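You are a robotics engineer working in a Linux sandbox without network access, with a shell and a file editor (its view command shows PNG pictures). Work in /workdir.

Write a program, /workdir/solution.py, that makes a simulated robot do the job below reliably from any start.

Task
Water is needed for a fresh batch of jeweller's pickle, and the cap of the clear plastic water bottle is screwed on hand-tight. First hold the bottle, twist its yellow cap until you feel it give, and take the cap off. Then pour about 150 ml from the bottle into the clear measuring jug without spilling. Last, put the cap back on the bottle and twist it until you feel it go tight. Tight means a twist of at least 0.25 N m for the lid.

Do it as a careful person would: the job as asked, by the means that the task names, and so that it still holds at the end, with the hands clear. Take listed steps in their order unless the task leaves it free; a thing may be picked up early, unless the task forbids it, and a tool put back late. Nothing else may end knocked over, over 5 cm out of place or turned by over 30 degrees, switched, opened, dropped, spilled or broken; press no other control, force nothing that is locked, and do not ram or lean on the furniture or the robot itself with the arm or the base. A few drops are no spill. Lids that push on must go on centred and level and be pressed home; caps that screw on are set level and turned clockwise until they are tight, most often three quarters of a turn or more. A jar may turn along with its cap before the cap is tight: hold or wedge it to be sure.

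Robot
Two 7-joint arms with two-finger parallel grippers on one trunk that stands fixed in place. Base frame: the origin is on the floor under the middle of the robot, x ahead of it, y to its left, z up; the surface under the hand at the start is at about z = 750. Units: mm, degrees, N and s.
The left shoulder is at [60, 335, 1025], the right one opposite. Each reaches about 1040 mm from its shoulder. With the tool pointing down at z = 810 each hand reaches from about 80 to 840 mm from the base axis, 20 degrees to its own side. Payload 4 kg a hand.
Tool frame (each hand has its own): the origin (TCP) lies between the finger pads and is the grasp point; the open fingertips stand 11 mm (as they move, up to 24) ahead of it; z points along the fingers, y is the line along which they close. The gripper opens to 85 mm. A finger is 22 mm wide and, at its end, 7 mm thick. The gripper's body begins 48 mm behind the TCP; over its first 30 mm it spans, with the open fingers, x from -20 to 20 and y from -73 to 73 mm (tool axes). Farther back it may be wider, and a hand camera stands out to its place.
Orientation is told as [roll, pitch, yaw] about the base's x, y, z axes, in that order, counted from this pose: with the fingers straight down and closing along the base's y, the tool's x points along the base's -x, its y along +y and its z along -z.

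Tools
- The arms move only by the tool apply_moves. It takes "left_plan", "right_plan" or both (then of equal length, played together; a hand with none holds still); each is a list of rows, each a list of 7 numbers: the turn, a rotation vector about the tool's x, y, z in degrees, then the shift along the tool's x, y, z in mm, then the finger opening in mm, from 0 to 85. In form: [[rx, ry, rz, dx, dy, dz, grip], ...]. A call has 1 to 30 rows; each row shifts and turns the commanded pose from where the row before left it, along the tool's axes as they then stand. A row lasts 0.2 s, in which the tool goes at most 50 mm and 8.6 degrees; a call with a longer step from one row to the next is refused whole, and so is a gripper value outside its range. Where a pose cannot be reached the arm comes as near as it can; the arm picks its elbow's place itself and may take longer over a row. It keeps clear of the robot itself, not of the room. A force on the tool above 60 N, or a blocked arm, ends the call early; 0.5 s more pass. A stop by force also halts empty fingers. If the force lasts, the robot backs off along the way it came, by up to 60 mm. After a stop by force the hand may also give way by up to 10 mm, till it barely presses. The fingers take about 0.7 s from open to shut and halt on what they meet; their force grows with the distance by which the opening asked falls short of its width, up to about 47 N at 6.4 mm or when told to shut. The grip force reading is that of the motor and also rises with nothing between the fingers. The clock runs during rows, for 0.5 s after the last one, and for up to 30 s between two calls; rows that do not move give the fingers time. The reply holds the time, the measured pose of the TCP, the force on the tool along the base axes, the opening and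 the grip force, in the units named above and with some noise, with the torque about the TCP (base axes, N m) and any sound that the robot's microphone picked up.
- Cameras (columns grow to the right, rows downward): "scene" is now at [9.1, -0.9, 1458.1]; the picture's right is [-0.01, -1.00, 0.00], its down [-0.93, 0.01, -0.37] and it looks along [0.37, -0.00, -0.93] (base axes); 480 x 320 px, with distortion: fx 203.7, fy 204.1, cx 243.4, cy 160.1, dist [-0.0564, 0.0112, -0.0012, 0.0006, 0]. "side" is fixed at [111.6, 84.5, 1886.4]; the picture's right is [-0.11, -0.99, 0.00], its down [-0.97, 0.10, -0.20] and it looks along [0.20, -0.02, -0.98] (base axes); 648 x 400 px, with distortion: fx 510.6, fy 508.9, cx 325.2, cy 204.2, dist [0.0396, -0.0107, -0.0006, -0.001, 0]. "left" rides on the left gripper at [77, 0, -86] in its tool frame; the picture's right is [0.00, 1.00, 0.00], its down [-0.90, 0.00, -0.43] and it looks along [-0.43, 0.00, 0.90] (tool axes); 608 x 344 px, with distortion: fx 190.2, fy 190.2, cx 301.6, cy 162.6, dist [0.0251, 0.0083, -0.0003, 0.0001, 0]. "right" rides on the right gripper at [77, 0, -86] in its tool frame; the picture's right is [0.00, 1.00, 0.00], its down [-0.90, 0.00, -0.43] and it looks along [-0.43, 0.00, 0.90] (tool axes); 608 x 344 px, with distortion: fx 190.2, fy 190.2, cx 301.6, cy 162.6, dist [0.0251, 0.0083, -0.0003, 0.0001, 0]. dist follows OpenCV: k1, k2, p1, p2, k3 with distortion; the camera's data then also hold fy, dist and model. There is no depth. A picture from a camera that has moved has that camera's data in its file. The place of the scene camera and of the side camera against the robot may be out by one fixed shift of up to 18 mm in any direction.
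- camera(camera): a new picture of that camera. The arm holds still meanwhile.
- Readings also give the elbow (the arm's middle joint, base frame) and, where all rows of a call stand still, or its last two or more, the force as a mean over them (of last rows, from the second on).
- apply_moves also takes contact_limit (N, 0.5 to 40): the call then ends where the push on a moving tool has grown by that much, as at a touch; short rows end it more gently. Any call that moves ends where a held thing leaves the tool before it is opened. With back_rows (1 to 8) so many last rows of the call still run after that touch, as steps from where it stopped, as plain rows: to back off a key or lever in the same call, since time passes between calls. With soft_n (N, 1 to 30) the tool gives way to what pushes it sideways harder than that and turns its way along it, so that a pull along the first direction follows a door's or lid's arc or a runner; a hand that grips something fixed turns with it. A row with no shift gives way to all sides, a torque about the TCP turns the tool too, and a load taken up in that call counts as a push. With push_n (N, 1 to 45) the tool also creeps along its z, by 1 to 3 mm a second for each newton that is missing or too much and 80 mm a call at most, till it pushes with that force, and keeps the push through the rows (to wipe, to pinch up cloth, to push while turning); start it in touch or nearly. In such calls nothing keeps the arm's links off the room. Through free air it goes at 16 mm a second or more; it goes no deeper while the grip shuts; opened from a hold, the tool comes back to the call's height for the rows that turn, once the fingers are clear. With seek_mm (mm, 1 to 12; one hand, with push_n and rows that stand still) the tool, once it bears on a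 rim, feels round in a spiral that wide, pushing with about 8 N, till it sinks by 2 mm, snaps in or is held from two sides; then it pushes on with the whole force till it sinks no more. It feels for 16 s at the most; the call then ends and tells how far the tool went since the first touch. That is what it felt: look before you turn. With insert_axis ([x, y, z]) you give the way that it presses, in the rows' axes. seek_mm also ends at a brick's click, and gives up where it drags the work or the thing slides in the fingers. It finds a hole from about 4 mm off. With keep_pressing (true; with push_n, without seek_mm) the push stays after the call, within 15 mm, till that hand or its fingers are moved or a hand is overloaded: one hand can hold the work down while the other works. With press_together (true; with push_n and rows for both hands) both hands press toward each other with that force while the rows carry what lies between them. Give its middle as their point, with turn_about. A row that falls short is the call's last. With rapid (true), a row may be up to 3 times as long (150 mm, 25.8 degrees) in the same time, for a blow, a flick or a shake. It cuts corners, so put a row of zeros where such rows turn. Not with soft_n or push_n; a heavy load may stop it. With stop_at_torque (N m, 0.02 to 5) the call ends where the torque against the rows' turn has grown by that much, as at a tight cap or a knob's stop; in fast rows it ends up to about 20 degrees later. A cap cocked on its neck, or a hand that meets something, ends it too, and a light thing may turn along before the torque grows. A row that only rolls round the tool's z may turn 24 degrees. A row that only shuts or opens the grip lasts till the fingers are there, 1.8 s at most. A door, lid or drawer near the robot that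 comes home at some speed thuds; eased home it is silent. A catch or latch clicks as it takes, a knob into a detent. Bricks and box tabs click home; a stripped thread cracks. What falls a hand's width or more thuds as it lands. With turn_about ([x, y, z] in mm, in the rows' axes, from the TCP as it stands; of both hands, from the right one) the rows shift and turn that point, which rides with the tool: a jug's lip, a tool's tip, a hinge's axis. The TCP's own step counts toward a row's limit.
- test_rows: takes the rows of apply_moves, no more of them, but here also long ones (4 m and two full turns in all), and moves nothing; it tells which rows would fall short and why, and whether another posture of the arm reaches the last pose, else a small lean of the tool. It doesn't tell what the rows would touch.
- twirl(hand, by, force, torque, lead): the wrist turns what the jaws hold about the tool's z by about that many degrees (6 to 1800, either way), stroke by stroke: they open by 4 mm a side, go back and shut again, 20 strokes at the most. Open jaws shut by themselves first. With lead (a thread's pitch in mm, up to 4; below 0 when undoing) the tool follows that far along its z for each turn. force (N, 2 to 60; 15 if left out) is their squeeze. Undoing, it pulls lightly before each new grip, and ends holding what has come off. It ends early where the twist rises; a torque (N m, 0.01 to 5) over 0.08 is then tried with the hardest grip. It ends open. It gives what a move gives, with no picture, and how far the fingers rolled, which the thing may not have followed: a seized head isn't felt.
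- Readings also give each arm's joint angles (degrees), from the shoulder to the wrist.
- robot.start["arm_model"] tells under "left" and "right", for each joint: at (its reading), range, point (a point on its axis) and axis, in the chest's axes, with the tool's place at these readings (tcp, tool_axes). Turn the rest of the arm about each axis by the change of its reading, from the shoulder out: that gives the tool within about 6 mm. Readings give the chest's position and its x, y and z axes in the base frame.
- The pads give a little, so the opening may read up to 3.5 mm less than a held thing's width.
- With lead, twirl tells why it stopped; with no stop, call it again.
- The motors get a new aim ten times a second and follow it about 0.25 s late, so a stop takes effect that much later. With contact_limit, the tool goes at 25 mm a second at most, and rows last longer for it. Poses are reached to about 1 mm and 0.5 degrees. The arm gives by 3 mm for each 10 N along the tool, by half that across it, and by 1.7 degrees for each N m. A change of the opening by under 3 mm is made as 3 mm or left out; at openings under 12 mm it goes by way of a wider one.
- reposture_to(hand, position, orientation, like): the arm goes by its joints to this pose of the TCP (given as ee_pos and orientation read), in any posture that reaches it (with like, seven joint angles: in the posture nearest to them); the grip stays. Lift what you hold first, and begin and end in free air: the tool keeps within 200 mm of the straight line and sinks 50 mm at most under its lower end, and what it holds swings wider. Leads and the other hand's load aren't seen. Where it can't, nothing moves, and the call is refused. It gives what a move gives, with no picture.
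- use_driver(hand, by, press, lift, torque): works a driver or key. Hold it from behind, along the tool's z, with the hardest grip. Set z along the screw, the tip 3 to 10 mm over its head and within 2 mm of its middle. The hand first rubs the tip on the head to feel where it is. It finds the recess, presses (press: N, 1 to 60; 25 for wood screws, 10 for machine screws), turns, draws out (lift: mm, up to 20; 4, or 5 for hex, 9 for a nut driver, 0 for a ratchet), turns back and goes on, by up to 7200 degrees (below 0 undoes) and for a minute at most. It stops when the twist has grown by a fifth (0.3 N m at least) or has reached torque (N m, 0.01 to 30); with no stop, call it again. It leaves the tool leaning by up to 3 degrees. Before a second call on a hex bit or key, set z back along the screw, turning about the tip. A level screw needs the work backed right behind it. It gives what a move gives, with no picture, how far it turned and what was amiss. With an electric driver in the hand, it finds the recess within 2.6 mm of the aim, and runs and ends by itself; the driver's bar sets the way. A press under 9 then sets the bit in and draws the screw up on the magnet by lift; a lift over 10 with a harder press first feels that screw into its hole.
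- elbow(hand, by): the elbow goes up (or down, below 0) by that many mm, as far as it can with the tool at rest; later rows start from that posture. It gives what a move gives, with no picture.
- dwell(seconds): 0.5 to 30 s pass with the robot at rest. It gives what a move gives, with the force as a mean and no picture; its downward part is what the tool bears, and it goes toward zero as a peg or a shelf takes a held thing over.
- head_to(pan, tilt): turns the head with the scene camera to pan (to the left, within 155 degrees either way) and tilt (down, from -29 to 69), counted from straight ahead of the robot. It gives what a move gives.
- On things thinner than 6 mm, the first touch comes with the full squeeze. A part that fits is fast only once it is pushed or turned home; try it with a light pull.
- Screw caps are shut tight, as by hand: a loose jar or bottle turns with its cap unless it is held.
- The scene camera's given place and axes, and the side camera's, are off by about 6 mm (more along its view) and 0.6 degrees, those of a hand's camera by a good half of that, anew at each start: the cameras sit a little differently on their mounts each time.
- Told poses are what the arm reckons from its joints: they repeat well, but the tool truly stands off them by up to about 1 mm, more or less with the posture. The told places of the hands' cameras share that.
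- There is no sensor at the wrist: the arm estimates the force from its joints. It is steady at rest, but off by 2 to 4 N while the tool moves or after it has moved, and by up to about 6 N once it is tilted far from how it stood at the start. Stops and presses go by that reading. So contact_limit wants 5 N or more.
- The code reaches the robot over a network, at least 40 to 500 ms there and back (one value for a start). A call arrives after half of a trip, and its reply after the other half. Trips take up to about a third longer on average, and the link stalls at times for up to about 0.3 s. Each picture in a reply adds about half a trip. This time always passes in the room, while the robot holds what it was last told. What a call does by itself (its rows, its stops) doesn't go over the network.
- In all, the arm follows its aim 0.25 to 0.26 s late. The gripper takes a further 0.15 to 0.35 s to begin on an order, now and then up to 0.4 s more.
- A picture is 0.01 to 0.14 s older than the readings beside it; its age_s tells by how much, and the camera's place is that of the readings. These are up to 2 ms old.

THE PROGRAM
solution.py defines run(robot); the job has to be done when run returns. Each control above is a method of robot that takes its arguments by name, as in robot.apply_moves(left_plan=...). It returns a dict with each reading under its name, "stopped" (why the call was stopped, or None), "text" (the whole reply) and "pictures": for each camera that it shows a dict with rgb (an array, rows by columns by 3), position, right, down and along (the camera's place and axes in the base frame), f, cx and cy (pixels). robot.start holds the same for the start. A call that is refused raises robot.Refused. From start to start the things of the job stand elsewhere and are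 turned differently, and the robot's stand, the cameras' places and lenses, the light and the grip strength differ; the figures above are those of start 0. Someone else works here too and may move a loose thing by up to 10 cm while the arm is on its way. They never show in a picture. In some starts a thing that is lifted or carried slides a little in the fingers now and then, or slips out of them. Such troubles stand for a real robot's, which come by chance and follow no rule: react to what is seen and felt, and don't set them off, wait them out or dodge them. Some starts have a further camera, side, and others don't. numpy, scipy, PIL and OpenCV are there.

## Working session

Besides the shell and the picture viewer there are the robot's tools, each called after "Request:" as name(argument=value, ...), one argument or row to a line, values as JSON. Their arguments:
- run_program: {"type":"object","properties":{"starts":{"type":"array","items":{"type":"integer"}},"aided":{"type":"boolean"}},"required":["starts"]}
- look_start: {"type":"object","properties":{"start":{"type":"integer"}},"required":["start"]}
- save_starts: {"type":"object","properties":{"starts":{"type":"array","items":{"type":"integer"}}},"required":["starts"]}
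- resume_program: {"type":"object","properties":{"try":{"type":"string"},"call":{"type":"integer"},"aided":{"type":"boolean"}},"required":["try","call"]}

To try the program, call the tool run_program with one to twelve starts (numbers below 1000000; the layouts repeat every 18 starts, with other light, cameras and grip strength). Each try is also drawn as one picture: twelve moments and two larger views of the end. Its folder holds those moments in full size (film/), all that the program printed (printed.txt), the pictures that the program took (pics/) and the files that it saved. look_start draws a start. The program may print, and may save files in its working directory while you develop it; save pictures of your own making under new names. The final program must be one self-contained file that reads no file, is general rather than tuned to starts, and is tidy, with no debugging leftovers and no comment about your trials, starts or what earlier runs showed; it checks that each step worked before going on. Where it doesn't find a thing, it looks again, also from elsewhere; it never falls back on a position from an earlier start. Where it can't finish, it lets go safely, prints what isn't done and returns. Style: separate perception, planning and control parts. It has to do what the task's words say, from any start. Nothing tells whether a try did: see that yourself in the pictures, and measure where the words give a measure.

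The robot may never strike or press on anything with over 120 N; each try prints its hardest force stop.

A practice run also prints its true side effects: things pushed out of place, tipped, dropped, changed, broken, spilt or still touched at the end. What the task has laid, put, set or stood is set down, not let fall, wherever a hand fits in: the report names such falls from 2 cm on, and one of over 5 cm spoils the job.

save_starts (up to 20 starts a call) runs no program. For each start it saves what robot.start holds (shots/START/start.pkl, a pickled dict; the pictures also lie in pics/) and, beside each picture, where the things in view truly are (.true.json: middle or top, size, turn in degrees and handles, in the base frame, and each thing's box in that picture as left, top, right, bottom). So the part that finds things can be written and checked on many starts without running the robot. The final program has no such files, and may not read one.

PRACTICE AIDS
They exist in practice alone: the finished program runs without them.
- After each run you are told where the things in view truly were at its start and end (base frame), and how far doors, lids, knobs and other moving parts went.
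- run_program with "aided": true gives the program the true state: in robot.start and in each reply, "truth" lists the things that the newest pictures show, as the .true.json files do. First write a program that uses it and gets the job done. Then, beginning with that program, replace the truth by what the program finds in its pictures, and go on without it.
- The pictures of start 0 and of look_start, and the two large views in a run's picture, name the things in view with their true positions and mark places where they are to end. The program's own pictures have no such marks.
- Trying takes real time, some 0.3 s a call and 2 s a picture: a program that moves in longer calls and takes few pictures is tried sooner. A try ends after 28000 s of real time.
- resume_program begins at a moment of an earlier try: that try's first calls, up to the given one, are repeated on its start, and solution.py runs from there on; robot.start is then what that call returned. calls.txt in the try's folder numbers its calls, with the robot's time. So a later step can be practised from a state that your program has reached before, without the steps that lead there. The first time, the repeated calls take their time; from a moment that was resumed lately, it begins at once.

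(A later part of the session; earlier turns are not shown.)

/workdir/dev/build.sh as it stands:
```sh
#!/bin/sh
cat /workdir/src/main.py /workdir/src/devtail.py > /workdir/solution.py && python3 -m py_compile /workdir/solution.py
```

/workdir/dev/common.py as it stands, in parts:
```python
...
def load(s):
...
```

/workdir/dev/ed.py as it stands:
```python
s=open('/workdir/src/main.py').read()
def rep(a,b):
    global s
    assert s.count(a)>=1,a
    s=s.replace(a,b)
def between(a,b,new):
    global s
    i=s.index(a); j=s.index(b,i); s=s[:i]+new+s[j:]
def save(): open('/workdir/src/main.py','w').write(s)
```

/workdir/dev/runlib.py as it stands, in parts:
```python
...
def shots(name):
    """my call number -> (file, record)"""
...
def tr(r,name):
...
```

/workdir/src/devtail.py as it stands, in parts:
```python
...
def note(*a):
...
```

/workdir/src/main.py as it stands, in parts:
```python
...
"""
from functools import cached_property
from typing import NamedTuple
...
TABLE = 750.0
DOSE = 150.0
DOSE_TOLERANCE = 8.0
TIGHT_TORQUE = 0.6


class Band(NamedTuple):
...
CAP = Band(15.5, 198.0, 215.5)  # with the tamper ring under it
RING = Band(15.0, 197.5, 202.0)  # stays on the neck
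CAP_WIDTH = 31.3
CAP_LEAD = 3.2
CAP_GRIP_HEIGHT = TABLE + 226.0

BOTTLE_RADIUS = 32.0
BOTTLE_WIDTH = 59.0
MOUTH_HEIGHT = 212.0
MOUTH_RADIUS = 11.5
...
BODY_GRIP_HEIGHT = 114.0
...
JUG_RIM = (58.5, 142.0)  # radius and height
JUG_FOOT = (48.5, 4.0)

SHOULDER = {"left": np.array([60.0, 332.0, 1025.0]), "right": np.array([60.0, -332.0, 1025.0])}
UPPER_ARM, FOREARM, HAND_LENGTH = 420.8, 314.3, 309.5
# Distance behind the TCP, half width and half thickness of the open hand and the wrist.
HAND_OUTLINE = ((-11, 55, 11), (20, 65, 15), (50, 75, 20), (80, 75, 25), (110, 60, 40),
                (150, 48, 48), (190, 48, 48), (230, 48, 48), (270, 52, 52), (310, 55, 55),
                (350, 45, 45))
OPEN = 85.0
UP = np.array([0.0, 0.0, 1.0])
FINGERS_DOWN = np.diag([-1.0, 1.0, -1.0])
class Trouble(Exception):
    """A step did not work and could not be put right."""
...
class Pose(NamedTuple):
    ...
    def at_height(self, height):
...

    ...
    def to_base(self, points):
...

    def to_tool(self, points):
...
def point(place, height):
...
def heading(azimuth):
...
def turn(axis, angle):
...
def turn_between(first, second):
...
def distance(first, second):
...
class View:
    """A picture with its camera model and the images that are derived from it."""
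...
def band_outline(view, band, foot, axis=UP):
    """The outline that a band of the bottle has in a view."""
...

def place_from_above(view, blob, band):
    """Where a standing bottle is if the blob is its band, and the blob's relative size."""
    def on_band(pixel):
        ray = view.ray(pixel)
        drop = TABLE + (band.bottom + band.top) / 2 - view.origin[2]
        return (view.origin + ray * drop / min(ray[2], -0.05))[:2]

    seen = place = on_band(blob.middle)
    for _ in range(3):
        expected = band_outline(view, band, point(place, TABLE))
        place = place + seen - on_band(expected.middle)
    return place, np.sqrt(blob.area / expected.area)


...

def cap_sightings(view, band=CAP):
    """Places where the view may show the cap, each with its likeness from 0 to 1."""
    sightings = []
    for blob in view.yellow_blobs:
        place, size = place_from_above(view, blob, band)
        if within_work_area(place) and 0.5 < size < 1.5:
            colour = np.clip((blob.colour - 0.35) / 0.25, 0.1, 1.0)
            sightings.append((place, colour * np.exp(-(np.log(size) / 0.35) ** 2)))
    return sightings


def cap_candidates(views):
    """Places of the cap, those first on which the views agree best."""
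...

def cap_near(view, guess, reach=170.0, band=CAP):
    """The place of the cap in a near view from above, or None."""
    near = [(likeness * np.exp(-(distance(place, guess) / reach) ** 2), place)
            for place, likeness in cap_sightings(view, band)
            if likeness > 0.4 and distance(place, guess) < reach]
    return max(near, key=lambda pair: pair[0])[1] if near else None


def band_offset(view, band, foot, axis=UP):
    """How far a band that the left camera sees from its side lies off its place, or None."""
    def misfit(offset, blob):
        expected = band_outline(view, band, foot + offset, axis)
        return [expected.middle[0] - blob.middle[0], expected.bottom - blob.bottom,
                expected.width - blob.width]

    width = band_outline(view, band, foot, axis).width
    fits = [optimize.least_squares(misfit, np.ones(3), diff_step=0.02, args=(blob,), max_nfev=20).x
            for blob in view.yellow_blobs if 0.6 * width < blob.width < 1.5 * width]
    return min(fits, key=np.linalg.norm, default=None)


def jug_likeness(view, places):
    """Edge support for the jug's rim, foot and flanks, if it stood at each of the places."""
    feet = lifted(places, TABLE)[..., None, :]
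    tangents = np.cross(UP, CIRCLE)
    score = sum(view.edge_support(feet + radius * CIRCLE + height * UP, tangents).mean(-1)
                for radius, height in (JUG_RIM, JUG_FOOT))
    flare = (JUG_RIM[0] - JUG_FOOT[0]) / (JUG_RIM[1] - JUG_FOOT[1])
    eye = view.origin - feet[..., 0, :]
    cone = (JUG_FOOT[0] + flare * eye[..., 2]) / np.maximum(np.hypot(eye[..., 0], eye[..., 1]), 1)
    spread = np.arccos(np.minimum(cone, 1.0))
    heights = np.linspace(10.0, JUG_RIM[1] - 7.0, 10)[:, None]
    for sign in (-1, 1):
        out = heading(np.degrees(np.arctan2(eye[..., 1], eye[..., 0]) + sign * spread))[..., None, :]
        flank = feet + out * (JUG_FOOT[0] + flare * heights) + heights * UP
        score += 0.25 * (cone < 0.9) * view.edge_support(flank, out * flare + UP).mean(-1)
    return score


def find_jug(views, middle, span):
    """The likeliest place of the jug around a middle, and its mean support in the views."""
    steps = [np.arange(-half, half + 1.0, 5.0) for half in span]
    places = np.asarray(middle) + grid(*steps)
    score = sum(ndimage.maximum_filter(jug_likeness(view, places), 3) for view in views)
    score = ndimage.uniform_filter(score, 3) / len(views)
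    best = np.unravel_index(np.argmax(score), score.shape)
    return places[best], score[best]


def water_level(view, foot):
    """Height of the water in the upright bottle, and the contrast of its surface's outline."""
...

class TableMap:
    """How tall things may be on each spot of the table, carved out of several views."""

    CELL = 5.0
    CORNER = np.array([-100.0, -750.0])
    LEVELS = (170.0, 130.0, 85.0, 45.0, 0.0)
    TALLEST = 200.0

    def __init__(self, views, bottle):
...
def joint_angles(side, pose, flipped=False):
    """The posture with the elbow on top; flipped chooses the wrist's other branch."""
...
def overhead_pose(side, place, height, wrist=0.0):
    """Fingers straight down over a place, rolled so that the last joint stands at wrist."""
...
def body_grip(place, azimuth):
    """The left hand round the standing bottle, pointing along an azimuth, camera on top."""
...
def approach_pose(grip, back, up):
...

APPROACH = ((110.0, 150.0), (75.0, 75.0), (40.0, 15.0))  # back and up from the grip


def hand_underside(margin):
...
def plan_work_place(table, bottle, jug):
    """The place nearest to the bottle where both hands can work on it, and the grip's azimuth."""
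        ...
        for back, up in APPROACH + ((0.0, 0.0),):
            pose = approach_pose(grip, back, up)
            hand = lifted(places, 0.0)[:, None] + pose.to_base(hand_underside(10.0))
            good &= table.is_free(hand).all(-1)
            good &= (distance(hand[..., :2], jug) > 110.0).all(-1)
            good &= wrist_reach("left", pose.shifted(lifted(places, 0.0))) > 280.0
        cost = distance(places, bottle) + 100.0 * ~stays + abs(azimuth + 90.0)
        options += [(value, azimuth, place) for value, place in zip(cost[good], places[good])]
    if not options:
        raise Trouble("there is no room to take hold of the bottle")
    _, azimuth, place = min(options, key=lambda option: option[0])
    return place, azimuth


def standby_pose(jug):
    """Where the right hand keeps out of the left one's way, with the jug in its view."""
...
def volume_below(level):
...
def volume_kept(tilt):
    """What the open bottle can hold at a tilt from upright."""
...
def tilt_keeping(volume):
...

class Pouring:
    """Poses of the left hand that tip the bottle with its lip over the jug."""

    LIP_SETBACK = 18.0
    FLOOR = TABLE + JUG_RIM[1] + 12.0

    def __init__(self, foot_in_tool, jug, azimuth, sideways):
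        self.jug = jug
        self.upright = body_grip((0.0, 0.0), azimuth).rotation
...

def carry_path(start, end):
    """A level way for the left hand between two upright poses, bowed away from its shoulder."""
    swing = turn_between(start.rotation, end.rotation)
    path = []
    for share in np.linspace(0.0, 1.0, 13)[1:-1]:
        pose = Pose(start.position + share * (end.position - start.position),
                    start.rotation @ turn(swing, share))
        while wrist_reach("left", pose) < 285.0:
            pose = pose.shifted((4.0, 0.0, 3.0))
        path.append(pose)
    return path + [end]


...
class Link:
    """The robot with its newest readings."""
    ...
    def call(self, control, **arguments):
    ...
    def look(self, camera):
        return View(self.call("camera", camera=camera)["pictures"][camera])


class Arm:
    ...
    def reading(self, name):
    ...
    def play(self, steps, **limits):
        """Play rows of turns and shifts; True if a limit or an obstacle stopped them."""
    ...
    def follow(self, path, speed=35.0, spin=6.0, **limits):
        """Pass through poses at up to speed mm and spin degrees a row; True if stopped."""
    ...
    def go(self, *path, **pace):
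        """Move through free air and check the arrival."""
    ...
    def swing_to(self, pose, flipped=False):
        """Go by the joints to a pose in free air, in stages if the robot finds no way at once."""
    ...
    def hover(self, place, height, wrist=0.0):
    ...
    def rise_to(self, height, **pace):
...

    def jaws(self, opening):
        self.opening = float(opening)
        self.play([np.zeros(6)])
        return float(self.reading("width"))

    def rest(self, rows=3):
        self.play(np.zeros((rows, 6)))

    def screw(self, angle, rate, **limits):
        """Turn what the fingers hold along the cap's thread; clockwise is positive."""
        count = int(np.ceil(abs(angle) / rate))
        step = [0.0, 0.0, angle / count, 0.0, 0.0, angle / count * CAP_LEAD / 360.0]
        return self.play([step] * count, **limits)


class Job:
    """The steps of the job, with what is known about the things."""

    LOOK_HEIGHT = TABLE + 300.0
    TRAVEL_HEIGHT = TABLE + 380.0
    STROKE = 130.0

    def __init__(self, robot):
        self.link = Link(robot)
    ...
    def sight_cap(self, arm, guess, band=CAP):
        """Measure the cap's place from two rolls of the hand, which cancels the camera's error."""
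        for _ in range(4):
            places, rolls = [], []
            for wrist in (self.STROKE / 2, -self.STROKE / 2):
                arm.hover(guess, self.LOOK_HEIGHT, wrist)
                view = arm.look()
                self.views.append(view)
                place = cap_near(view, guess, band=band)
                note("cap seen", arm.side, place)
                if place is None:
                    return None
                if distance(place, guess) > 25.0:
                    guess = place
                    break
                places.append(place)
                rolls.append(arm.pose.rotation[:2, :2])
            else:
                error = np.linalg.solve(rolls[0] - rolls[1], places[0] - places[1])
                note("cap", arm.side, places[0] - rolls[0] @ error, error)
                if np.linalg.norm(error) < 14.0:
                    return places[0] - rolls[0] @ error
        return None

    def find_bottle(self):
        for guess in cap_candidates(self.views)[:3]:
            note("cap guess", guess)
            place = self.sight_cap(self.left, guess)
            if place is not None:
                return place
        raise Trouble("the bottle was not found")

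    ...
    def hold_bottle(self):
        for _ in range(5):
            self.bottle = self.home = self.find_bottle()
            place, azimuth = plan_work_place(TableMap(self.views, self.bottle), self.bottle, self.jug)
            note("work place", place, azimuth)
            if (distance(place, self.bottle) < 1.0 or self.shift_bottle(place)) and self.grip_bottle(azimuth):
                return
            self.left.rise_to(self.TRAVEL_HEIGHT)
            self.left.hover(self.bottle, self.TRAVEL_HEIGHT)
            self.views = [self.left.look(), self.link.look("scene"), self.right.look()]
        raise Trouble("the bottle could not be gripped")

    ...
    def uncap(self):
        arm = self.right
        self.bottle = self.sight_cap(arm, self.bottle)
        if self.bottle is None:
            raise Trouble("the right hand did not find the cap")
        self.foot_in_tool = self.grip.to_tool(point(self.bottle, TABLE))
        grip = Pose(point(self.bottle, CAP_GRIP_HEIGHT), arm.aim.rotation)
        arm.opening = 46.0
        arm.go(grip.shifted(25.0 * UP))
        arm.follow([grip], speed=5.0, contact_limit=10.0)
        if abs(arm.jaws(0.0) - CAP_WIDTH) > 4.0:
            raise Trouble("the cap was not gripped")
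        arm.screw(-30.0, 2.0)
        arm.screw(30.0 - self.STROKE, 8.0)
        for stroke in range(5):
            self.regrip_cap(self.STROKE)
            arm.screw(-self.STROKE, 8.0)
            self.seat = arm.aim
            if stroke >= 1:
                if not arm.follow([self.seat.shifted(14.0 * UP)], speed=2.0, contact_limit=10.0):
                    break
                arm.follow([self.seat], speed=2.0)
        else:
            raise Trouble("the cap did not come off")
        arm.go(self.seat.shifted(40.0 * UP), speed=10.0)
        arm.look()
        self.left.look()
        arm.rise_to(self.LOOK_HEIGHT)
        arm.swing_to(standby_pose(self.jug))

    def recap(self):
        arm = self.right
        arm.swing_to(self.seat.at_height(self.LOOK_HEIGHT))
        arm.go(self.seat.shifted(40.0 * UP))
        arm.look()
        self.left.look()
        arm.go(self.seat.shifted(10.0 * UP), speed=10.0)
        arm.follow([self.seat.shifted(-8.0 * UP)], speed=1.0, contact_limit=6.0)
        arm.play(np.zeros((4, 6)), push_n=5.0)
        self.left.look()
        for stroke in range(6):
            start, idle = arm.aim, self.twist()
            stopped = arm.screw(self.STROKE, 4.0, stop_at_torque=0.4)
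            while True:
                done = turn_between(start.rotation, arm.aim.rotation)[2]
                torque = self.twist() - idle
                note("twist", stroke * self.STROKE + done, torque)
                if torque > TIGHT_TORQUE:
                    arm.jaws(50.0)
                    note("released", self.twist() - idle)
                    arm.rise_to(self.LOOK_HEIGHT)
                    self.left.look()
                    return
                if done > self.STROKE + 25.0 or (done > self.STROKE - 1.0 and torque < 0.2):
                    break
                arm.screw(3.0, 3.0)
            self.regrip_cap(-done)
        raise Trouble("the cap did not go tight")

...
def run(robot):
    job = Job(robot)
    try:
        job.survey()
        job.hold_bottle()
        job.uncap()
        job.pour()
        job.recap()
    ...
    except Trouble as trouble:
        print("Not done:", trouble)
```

```bash
cd /workdir/src && cat > /tmp/control.py <<'E'
class Lookout:
    """Finds the jug and the bottle, and keeps the views that show the table as it now is."""

    def __init__(self, link):
        self.link = link
        self.views = [View(picture) for picture in link.readings["pictures"].values()]
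        self.jug = None
        self.jug_marks = {}  # by camera: where and how clearly it sees the jug from afar

    def look(self, camera):
        self.views.append(self.link.look(camera))
        return self.views[-1]

    def look_anew(self, arm, spots):
        """Forget the old views, and look from the head and from above each of the spots."""
        self.views = []
        for spot in spots:
            self.look("scene")
            arm.hover(spot, TRAVEL_HEIGHT)
            self.look(arm.side)

    def find_jug(self, arm):
        """Measure the jug from above, confirm it from afar, and leave the arm at standby."""
        self.link.call("head_to", pan=0.0, tilt=62.0)
        self.look("scene")
        for spots in ((), JUG_SPOTS, JUG_SPOTS[::-1]):
            if spots:
                self.look_anew(arm, spots)
            guess, _ = best_jug_place(self.views, *JUG_AREA)
            arm.hover(guess, LOOK_HEIGHT + 30.0)
            self.jug, support = best_jug_place([self.look(arm.side)], guess, (130.0, 130.0))
            arm.swing_to(standby_pose(self.jug))
            marks = {camera: best_jug_place([self.look(camera)], self.jug, (30.0, 30.0))
                     for camera in (arm.side, "scene")}
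            self.jug_marks = {camera: mark for camera, mark in marks.items() if mark[1] > JUG_SUPPORT}
            note("jug", guess, self.jug, support, list(marks.values()))
            if self.jug_marks and support > 0.8 * JUG_SUPPORT:
                return
        raise Trouble("the jug was not found")

    def jug_is_in_place(self):
        for camera, (place, support) in self.jug_marks.items():
            now = best_jug_place([self.link.look(camera)], place, (5.0, 5.0))[1]
            note("jug check", camera, now, support)
            if now > 0.7 * support:
                return True
        return False

    def sight_cap(self, arm, guess):
        """Measure the cap's place from two rolls of the hand, which cancels the camera's error."""
        places, rolls = [], []
        for wrist in (65.0, -65.0, 65.0, -65.0, 130.0, 0.0, -130.0):
            arm.hover(guess, LOOK_HEIGHT, wrist)
            place = cap_near(self.look(arm.side), guess)
            note("cap seen", arm.side, place)
            if place is None:
                continue
            if distance(place, guess) > 25.0:
                guess, places, rolls = place, [], []
                continue
            roll = arm.pose.rotation[:2, :2]
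            if places and np.linalg.det(roll - rolls[-1]) > 1.0:
                error = np.linalg.solve(roll - rolls[-1], place - places[-1])
                note("cap", arm.side, place - roll @ error, error)
                if np.linalg.norm(error) < 14.0:
                    return place - roll @ error
            places.append(place)
            rolls.append(roll)
        return None

    def find_bottle(self, arm):
        for spots in ((), BOTTLE_SPOTS, BOTTLE_SPOTS[::-1]):
            if spots:
                self.look_anew(arm, spots)
            for guess in cap_candidates(self.views)[:2]:
                place = self.sight_cap(arm, guess)
                if place is not None:
                    return place
        raise Trouble("the bottle was not found")


class BottleHand(Arm):
    """The left hand: it holds the bottle, reads its water and tips it."""

    def __init__(self, link):
        super().__init__(link, "left")
        self.grip = None  # the pose round the standing bottle, while the hand is there
        self.ring = None  # where the camera sees the neck's ring in a good grip
        self.pouring = None  # set while the bottle is off the table

    @property
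    def bottle(self):
        return self.grip.to_base(FOOT_IN_TOOL)[:2]

    @property
    def tilt(self):
        axis = self.pose.rotation @ -FOOT_IN_TOOL / BODY_GRIP_HEIGHT
        return np.degrees(np.arccos(np.clip(axis[2], -1.0, 1.0)))

    def shift_bottle(self, start, end):
        """Carry the shut bottle by its cap, just clear of the table; False if that fails."""
        grip = overhead_pose(self.side, start, CAP_GRIP_HEIGHT, -65.0)
        self.opening = 60.0
        self.go(grip.shifted(30.0 * UP))
        seen = cap_near(self.look(), start)
        done = (seen is not None and distance(seen, start) < 12.0
                and not self.follow([grip], speed=5.0, contact_limit=10.0) and self.shut_on(CAP_WIDTH))
        if done:
            there = Pose(point(end, CAP_GRIP_HEIGHT), grip.rotation)
            done = not (self.follow([grip.shifted(9.0 * UP)], speed=3.0)
                        or self.follow([there.shifted(9.0 * UP)], speed=15.0))
            self.follow([self.aim.at_height(CAP_GRIP_HEIGHT - 1.0)], speed=2.0, contact_limit=8.0)
        self.jaws(60.0)
        self.rise_to(LOOK_HEIGHT)
        return done

    def take(self, place, azimuth):
        """Grip the bottle from its side; False if it is not at the place."""
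        grip = body_grip(place, azimuth)
        self.opening = OPEN
        self.rise_to(TRAVEL_HEIGHT)
        self.swing_to(approach_pose(grip, *APPROACH[0]).at_height(TRAVEL_HEIGHT), flipped=True)
        self.grip = grip
        for back, up in APPROACH:
            self.go(approach_pose(grip, back, up), speed=20.0)
            if not cap_is_at(self.look(), place):
                break
        else:
            if (not self.follow([grip], speed=5.0, contact_limit=10.0)
                    and self.shut_on(BOTTLE_WIDTH)):
                return True
        self.withdraw()
        return False

    def withdraw(self):
        if self.grip is not None:
            self.jaws(OPEN)
            poses = [approach_pose(self.grip, back, up) for back, up in APPROACH[::-1]]
            path = [pose for pose in poses if pose.position[2] > self.pose.position[2] - 2.0]
            self.go(*path, poses[-1].at_height(TRAVEL_HEIGHT), speed=20.0)
            self.grip = None

    def inspect(self):
        """The water in the upright open bottle, if it shows, and the bottle's slide in the hand."""
        for _ in range(3):
            self.rest(5)
            view, pose = self.look(), self.pose
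            foot = pose.to_base(FOOT_IN_TOOL)
            offset = band_offset(view, RING, foot)
            if offset is not None:
                if self.ring is None:
                    self.ring = offset @ pose.rotation
                level, contrast = water_level(view, foot + offset)
                note("level", level, contrast, volume_below(level), offset @ pose.rotation - self.ring)
                volume = volume_below(level) if contrast > WATER_CONTRAST else None
                return Inspection(volume, offset @ pose.rotation - self.ring)
        raise Trouble("the bottle's neck is out of sight")

    def regrip(self):
        """Let the bottle stand free, and take it again as it was held at first."""
        self.jaws(OPEN)
        self.follow([self.grip], speed=3.0, contact_limit=10.0)
        shift = point(self.grip.rotation @ self.inspect().slide, 0.0)
        self.grip = self.grip.shifted(shift)
        if (np.linalg.norm(shift) > 30.0 or self.follow([self.grip], speed=3.0, contact_limit=10.0)
                or not self.shut_on(BOTTLE_WIDTH)):
            raise Trouble("the bottle could not be gripped again")
        self.ring = None

    def lift(self, pouring):
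        """Lift the bottle, and bring it upright over the jug; returns what it saw on the way."""
        self.pouring = pouring
        upright = pouring.pose(0.0)
        above = self.grip.at_height(upright.position[2])
        for _ in range(3):
            if not self.follow([self.grip.shifted(10.0 * UP)], speed=4.0) and self.holds(BOTTLE_WIDTH):
                break
            self.regrip()
            self.inspect()
        self.go(above, speed=20.0)
        seen = self.inspect()
        self.go(*carry_path(above, upright), speed=20.0, spin=4.0)
        return [seen, self.inspect()]

    def tip(self, tilt, rate):
        """Tip the bottle over the jug by rate degrees a row."""
        self.go(*self.pouring.path(self.pouring.tilt_of(self.aim), tilt, rate))

    def pour_down_to(self, onset, tilt):
        """Tip gently through the water's onset, creep up to the tilt and let the stream run out."""
        self.tip(onset - 4.0, 1.5)
        self.tip(tilt - 0.7, 0.4)
        lag = tilt - 0.7 - self.tilt
        self.tip(tilt + np.clip(lag, -0.6, 1.0), 0.4)
        self.link.call("dwell", seconds=4.0)
        reached = self.tilt
        note("tilt", tilt, lag, reached)
        self.tip(tilt - 12.0, 2.0)
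        self.tip(0.0, 4.0)
        return reached

    def put_down(self):
        """Stand the bottle on its place, and mend the grip if it has slid."""
        if self.pouring is None:
            return
        if self.tilt > 5.0:
            self.tip(0.0, 4.0)
        above = self.grip.at_height(self.aim.position[2])
        self.go(*carry_path(self.aim, above), speed=20.0, spin=4.0)
        self.go(self.grip.shifted(30.0 * UP), speed=20.0)
        self.follow([self.grip], speed=2.0, contact_limit=8.0)
        self.pouring = None
        if self.inspect().has_slid:
            self.regrip()

    def read_volume(self):
        """The water that is left, read with the bottle upright in a good grip."""
        seen = self.inspect()
        if seen.has_slid or seen.volume is None:
            self.put_down()
            seen = self.inspect()
        return seen.volume


class CapHand(Arm):
    """The right hand: it takes the cap off, keeps it, and screws it on again."""

    STROKE = 130.0

    def __init__(self, link):
        super().__init__(link, "right")
        self.seat = None  # the pose in which the cap came free, while the hand has the cap
        self.cap_depth = None  # how far ahead of the TCP the camera saw the cap's top then

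    @property
    def twist(self):
        """The clockwise torque on the cap as both arms feel it, with their offset."""
        return (self.reading("moment")[2] - self.link.readings["left_moment"][2]) / 2

    def screw(self, angle, rate, **limits):
        """Turn the cap along its thread; clockwise is positive."""
        count = int(np.ceil(abs(angle) / rate))
        step = [0.0, 0.0, angle / count, 0.0, 0.0, angle / count * CAP_LEAD / 360.0]
        return self.play([step] * count, **limits)

    def regrip(self, back, rise=0.0):
        self.jaws(44.0)
        count = int(abs(back) / 16.0) + 1
        self.play([[0.0, 0.0, back / count, 0.0, 0.0, -rise / count]] * count)
        if not self.shut_on(CAP_WIDTH):
            raise Trouble("the cap is no longer on the neck")

    def take_off(self, place):
        grip = overhead_pose(self.side, place, CAP_GRIP_HEIGHT, -self.STROKE / 2)
        self.opening = 46.0
        self.go(grip.shifted(25.0 * UP))
        self.follow([grip], speed=5.0, contact_limit=10.0)
        if not self.shut_on(CAP_WIDTH):
            raise Trouble("the cap was not gripped")
        idle = self.twist
        for turned in np.arange(25.0, self.STROKE, 25.0):
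            self.screw(-25.0, 2.0)
            note("loosen", turned, self.twist - idle)
            if idle - self.twist < LOOSE_TORQUE:
                break
        else:
            raise Trouble("the cap did not give")
        self.screw(turned - self.STROKE, 8.0)
        for stroke in range(6):
            self.regrip(self.STROKE)
            self.screw(-self.STROKE, 8.0)
            if stroke and self._lifts_off():
                return
        raise Trouble("the cap did not come off")

    def _lifts_off(self):
        seat = self.aim
        if self.follow([seat.shifted(14.0 * UP)], speed=2.0, contact_limit=10.0) and self.holds(CAP_WIDTH):
            self.follow([seat], speed=2.0)
            return False
        self.seat = seat
        self.cap_depth = held_cap_depth(self.look(), self.pose)
        self.follow([seat.at_height(LOOK_HEIGHT)], speed=15.0)
        return True

    def set_on(self, shift):
        """Lower the cap over the neck, which has shifted by so much; returns the cap's slide."""
        self.swing_to(self.seat.shifted(shift).at_height(LOOK_HEIGHT))
        for _ in range(3):
            depth = held_cap_depth(self.look(), self.pose)
            if depth is None or not self.holds(CAP_WIDTH):
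                raise Trouble("the cap has slipped out of the fingers")
            slide = 0.0 if self.cap_depth is None else self.cap_depth - depth
            seat = self.seat.shifted(shift - slide * UP)
            sunk = CAP_GRIP_HEIGHT + CAP_SUNK - slide
            self.go(seat.shifted(14.0 * UP), speed=15.0)
            self.follow([seat.shifted(-6.0 * UP)], speed=1.0, contact_limit=6.0)
            self.rest(4, push_n=5.0)
            note("set on", slide, self.pose.position[2] - sunk)
            if self.pose.position[2] > sunk:
                self.rest(4, push_n=8.0, seek_mm=5.0)
                note("sought", self.pose.position[2] - sunk, self.pose.position - seat.position)
            if self.pose.position[2] < sunk:
                return slide
            self.go(self.aim.at_height(LOOK_HEIGHT), speed=10.0)
        raise Trouble("the cap did not go over the neck")

    def tighten(self, slide):
        """Screw the cap down stroke by stroke till it is tight; returns how far it was turned."""
        total = turned = 0.0
        for stroke in range(7):
            if stroke or abs(slide) > 2.5:
                self.regrip(-turned, CAP_GRIP_HEIGHT + 2.0 - self.pose.position[2])
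            start, idle = self.aim, self.twist
            self.screw(self.STROKE, 4.0, stop_at_torque=0.4)
            while self.holds(CAP_WIDTH):
                turned = turn_between(start.rotation, self.aim.rotation)[2]
                torque = self.twist - idle
                note("twist", total + turned, torque)
                if torque > TIGHT_TORQUE:
                    self.seat = None
                    return total + turned
                if turned > self.STROKE + 25.0 or (turned > self.STROKE - 1.0 and torque < 0.2):
                    break
                self.screw(3.0, 3.0)
            total += turned
        raise Trouble("the cap did not go tight")

    def withdraw(self):
        self.jaws(50.0)
        self.rise_to(LOOK_HEIGHT)


class Job:
    """The steps of the job."""

    def __init__(self, robot):
        link = Link(robot)
        self.lookout, self.left, self.right = Lookout(link), BottleHand(link), CapHand(link)
        self.home = None  # where the bottle stood
        self.uncapped_at = None

    def hold_bottle(self):
        self.lookout.find_jug(self.right)
        for attempt in range(5):
            if attempt:
                self.left.rise_to(TRAVEL_HEIGHT)
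                self.lookout.look_anew(self.left, BOTTLE_SPOTS)
            bottle = self.lookout.find_bottle(self.left)
            if self.home is None:
                self.home = bottle
            plan = plan_work_place(TableMap(self.lookout.views, bottle), bottle, self.lookout.jug)
            note("work place", plan)
            if plan is not None:
                place, azimuth = plan
                if distance(place, bottle) > 1.0:
                    shifted = self.left.shift_bottle(bottle, place)
                    place = self.lookout.sight_cap(self.left, place) if shifted else None
                if place is not None and self.left.take(place, azimuth):
                    return
        raise Trouble("the bottle could not be gripped")

    def uncap(self):
        cap = self.lookout.sight_cap(self.right, self.left.bottle)
        if cap is None:
            raise Trouble("the right hand did not find the cap")
        self.right.take_off(cap)
        self.uncapped_at = self.left.bottle
        self.right.swing_to(standby_pose(self.lookout.jug))

    def bring_over_jug(self):
        if not self.lookout.jug_is_in_place():
            self.left.put_down()
            self.lookout.views = []
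            self.lookout.find_jug(self.right)
        if self.left.pouring is None:
            return self.left.lift(plan_pouring(self.lookout.jug))
        return []

    def pour(self):
        """Pour most of the dose, learn from it how the bottle pours, then pour the rest."""
        seen = [self.left.inspect(), *self.bring_over_jug()]
        volumes = [each.volume for each in seen if each.volume and not each.has_slid]
        if not volumes:
            raise Trouble("the water's level was not seen")
        dosing = Dosing(np.median(volumes))
        for _ in range(6):
            self.bring_over_jug()
            onset, tilt = dosing.next_tilts()
            self.left.tip(onset - 15.0, 4.0)
            if not self.lookout.jug_is_in_place():
                continue
            reached = self.left.pour_down_to(onset, tilt)
            dosing.learn(reached, self.left.read_volume())
            note("poured", dosing.poured, "corr", dosing.lag)
            if dosing.poured > DOSE - DOSE_TOLERANCE:
                break
        if abs(dosing.poured - DOSE) > 3.0 * DOSE_TOLERANCE:
            raise Trouble(f"{dosing.poured:.0f} ml were poured")

    def recap(self):
        self.left.put_down()
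        slide = self.right.set_on(point(self.left.bottle - self.uncapped_at, 0.0))
        turned = self.right.tighten(slide)
        self.right.withdraw()
        self.left.look()

    def let_go(self):
        """Stand the bottle on the table, and take both hands away from it."""
        for step in (self.left.put_down, self.right.withdraw,
                     lambda: self.right.swing_to(standby_pose(self.lookout.jug)), self.left.withdraw):
            with suppress(Trouble):
                step()

    def put_back(self, place):
        if distance(place, self.home) > 45.0:
            place = self.lookout.sight_cap(self.left, place)
            if place is not None:
                self.left.shift_bottle(place, self.home)


def run(robot):
    job = Job(robot)
    try:
        job.hold_bottle()
        job.uncap()
        job.pour()
        job.recap()
        place = job.left.bottle
        job.let_go()
        job.put_back(place)
    except Trouble as trouble:
        print("Not done:", trouble)
        job.let_go()
E
cat > /tmp/e.py <<'E'
from ed import *
import ed
i=ed.s.index("class Job:"); ed.s=ed.s[:i]+open('/tmp/control.py').read()
rep("from functools import cached_property","from contextlib import suppress\nfrom functools import cached_property")
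rep("TIGHT_TORQUE = 0.6\n","TIGHT_TORQUE = 0.6\nLOOSE_TORQUE = 0.4\n")
rep("CAP_GRIP_HEIGHT = TABLE + 226.0\n","CAP_GRIP_HEIGHT = TABLE + 226.0\nCAP_SUNK = 6.0  # a loose cap lies lower than this, once it is over the neck and not on its rim\n")
rep("JUG_FOOT = (48.5, 4.0)\n","""JUG_FOOT = (48.5, 4.0)
JUG_SUPPORT = 0.55  # of its edges in a picture
WATER_CONTRAST = 0.025

LOOK_HEIGHT = TABLE + 300.0
TRAVEL_HEIGHT = TABLE + 380.0
JUG_AREA = ((390.0, -100.0), (240.0, 480.0))  # middle and half sizes
JUG_SPOTS = ((360.0, -380.0), (360.0, -120.0))  # to search from
BOTTLE_SPOTS = ((340.0, 40.0), (340.0, 300.0))
""")
rep("def find_jug(views, middle, span):","def best_jug_place(views, middle, span):")
between("def cap_near(","def band_offset",'''def cap_near(view, guess, reach=170.0):
    """The place of the cap in a near view from above, or None."""
    near = [(likeness * np.exp(-(distance(place, guess) / reach) ** 2), place)
            for place, likeness in cap_sightings(view)
            if likeness > 0.5 and distance(place, guess) < reach]
    return max(near, key=lambda pair: pair[0])[1] if near else None


''')
rep("def cap_sightings(view, band=CAP):","def cap_sightings(view):")
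rep("place_from_above(view, blob, band)\n        if within","place_from_above(view, blob, CAP)\n        if within")
rep("def jug_likeness(",'''def cap_is_at(view, place):
    """Whether a view from the side shows the cap at a place."""
    offset = band_offset(view, CAP, point(place, TABLE))
    if offset is None:
        return False
    sight = point(place, TABLE + CAP.bottom) - view.origin
    along = offset @ sight / (sight @ sight)
    note("approach", along, offset - along * sight)
    return abs(along) < 0.22 and np.linalg.norm(offset - along * sight) < 15.0


def held_cap_depth(view, hand):
    """How far ahead of the TCP the top of a held cap is, from its far edge, or None."""
    width = band_outline(view, CAP, hand.position - (CAP.top + 10.0) * UP).width
    for blob in view.yellow_blobs:
        if 0.75 * width < blob.width < 1.3 * width:
            eye = hand.to_tool(view.origin)
            ray = view.ray((blob.middle[0], blob.bottom)) @ hand.rotation
            depth = eye[2] - (eye[0] + CAP.radius) * ray[2] / ray[0]
            if -25.0 < depth < 40.0:
                return depth
    return None


def jug_likeness(''')
rep("class TableMap:",'''class Inspection(NamedTuple):
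    """What the left camera shows of the open bottle; the slide is in the tool's axes."""
    volume: float
    slide: np.ndarray

    @property
    def has_slid(self):
        return np.hypot(self.slide[0] / 1.4, self.slide[2] / 3.0) > 1.0


class TableMap:''')
rep('''APPROACH = ((110.0, 150.0), (75.0, 75.0), (40.0, 15.0))  # back and up from the grip
''','''APPROACH = ((110.0, 150.0), (75.0, 75.0), (40.0, 15.0))  # back and up from the grip
FOOT_IN_TOOL = body_grip((0.0, 0.0), 0.0).to_tool(TABLE * UP)
''')
rep('''    if not options:
        raise Trouble("there is no room to take hold of the bottle")
''','''    if not options:
        return None
''')
between("class Pouring:","def carry_path",'''class Dosing:
    """Chooses the tilts that pour the dose, and learns from the levels that they leave."""

    LAG = 2.0  # the water stops this many degrees before its surface reaches the lip
    FIRST_SHARE = 0.7

    def __init__(self, full):
        self.full = self.left = full
        self.lag = self.LAG

    @property
    def poured(self):
        return self.full - self.left

    def next_tilts(self):
        """The tilt at which the water starts to run, and the tilt to go to."""
        aim = DOSE if self.poured > 0.0 else self.FIRST_SHARE * DOSE
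        return tilt_keeping(self.left) + self.lag, tilt_keeping(self.full - aim) + self.lag

    def learn(self, tilt, volume):
        """Take in a reading after a tilt, as far as it is believable."""
        if volume is not None:
            self.lag = np.clip(tilt - tilt_keeping(volume), self.LAG - 1.2, self.LAG + 1.2)
        self.left = min(self.left, volume_kept(tilt - self.lag))


class Pouring:
    """Poses of the left hand that roll the bottle onto one finger, with its lip over the jug."""

    LIP_SETBACK = 18.0
    FLOOR = TABLE + JUG_RIM[1] + 12.0
    SLIDE_MARGIN = 22.0

    def __init__(self, jug, azimuth):
        self.jug = jug
        self.upright = body_grip((0.0, 0.0), azimuth).rotation
        self.forward = heading(azimuth - 90.0)
        foot = self.upright @ FOOT_IN_TOOL
        self.lip = foot + MOUTH_HEIGHT * UP + MOUTH_RADIUS * self.forward
        heel = foot - self.SLIDE_MARGIN * UP + BOTTLE_RADIUS * self.forward
        knuckles = [self.upright @ (0.0, side, -50.0) for side in (-68.0, 68.0)]
        self.extremes = np.array([heel] + knuckles)

    def pose(self, tilt):
        tip = turn(np.cross(UP, self.forward), tilt)
        position = point(self.jug, 0.0) - self.LIP_SETBACK * self.forward - tip @ self.lip
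        height = self.FLOOR - (self.extremes @ tip.T)[:, 2].min()
        return Pose(point(position, height), tip @ self.upright)

    def tilt_of(self, pose):
        return np.linalg.norm(turn_between(self.upright, pose.rotation))

    def path(self, start, end, step):
        count = int(abs(end - start) / step) + 1
        return [self.pose(tilt) for tilt in np.linspace(start, end, count + 1)[1:]]

    def strain(self):
        """By how many degrees the arm's joints leave their easy ranges while it pours."""
        angles = np.array([joint_angles("left", self.pose(tilt), True) for tilt in range(0, 101, 10)])
        bend, twist, nod, roll = abs(angles[:, 3:]).T
        excess = (bend - 125.0, 50.0 - bend, twist - 115.0, 28.0 - nod, nod - 105.0, roll - 110.0)
        return sum(max(values.max(), 0.0) for values in excess)


def plan_pouring(jug):
    azimuth = min(np.arange(-135.0, -74.0, 5.0),
                  key=lambda azimuth: Pouring(jug, azimuth).strain() + 0.1 * abs(azimuth + 95.0))
    return Pouring(jug, azimuth)


''')
between("    def jaws(self, opening):","class Lookout:",'''    def jaws(self, opening):
        self.opening = float(opening)
        self.rest(1)

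    def holds(self, width):
        return abs(self.reading("width") - width) < 0.12 * width

    def shut_on(self, width):
        """Shut the fingers; True if they meet a thing of about that width."""
        self.jaws(0.0)
        return self.holds(width)

    def rest(self, rows, **limits):
        self.play(np.zeros((rows, 6)), **limits)


''')
save()
E
PYTHONPATH=../dev python3 /tmp/e.py && cd ../dev && python3 - <<'E'
from runlib import *
M.note=lambda *a:None
for d in sorted(glob.glob('/workdir/runs/009*')+glob.glob('/workdir/runs/01[01]*')):
    S=shots(d); held=[(n,f,r) for n,(f,r) in S.items() if r['camera']=='right' and 25<r['r']['right_width']<36]
    if len(held)<2: continue
    print(d[-11:],[(None if (x:=M.held_cap_depth(view(f),pose(r,'right'))) is None else round(float(x),1),round(float(pose(r,'right').to_tool(tr(r,'lid')[0])[2]-6.5),1)) for n,f,r in (held[0],held[1],held[-1])])
P=M.plan_pouring(np.array([300,-200.])); print([(t,P.pose(t).position.round(),(P.pose(t).to_base(P.lip@P.upright)).round()) for t in (0,30,60,75,90)])
E
```

```text
/009_start0 [(13.1, 9.4), (12.0, 9.5), (12.5, 10.3)]
/009_start1 [(12.3, 9.3), (12.4, 9.7), (7.6, 4.6)]
/009_start2 [(15.4, 9.6), (15.0, 10.2), (15.5, 9.8)]
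/009_start5 [(3.2, 9.9), (2.4, 8.6), (2.5, 8.8)]
/009_start7 [(9.8, 9.0), (9.8, 9.0), (9.3, 9.0)]
010_start13 [(16.6, 9.8), (14.8, 9.6), (14.9, 9.6)]
010_start14 [(15.4, 9.9), (15.2, 9.6), (15.2, 9.5)]
010_start15 [(16.4, 10.1), (14.3, 9.4), (14.6, 9.4)]
/010_start4 [(11.9, 10.0), (2.4, 0.8), (2.1, 0.7)]
/010_start6 [(16.3, 9.9), (14.3, 9.1), (14.4, 9.0)]
011_start10 [(6.8, 9.6), (8.0, 9.7), (7.4, 10.4)]
011_start11 [(10.6, 9.7), (9.3, 8.8), (10.5, 9.2)]
011_start12 [(5.9, 10.0), (7.7, 10.1), (5.9, 10.0)]
011_start16 [(11.3, 9.2), (10.4, 8.8), (10.7, 8.7)]
011_start19 [(14.8, 9.9), (13.7, 9.5), (14.8, 9.9)]
011_start22 [(11.5, 9.0), (10.6, 9.1), (11.8, 9.2)]
/011_start3 [(13.3, 9.4), (14.9, 9.6), (13.2, 10.2)]
011_start33 [(14.0, 8.9), (16.0, 8.9), (14.8, 9.3)]
011_start42 [(10.5, 9.3), (12.4, 9.3), (10.3, 8.8)]
[(0, array([ 329., -203., 1040.]), array([ 318., -202., 1138.])), (30, array([ 377., -207., 1038.]), array([ 318., -202., 1117.])), (60, array([ 408., -209., 1000.]), array([ 318., -202., 1039.])), (75, array([ 415., -210.,  970.]), array([ 318., -202.,  984.])), (90, array([ 416., -210.,  972.]), array([ 318., -202.,  960.]))]
```

```bash
cd /workdir && dev/build.sh
```

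```text
(no output)
```

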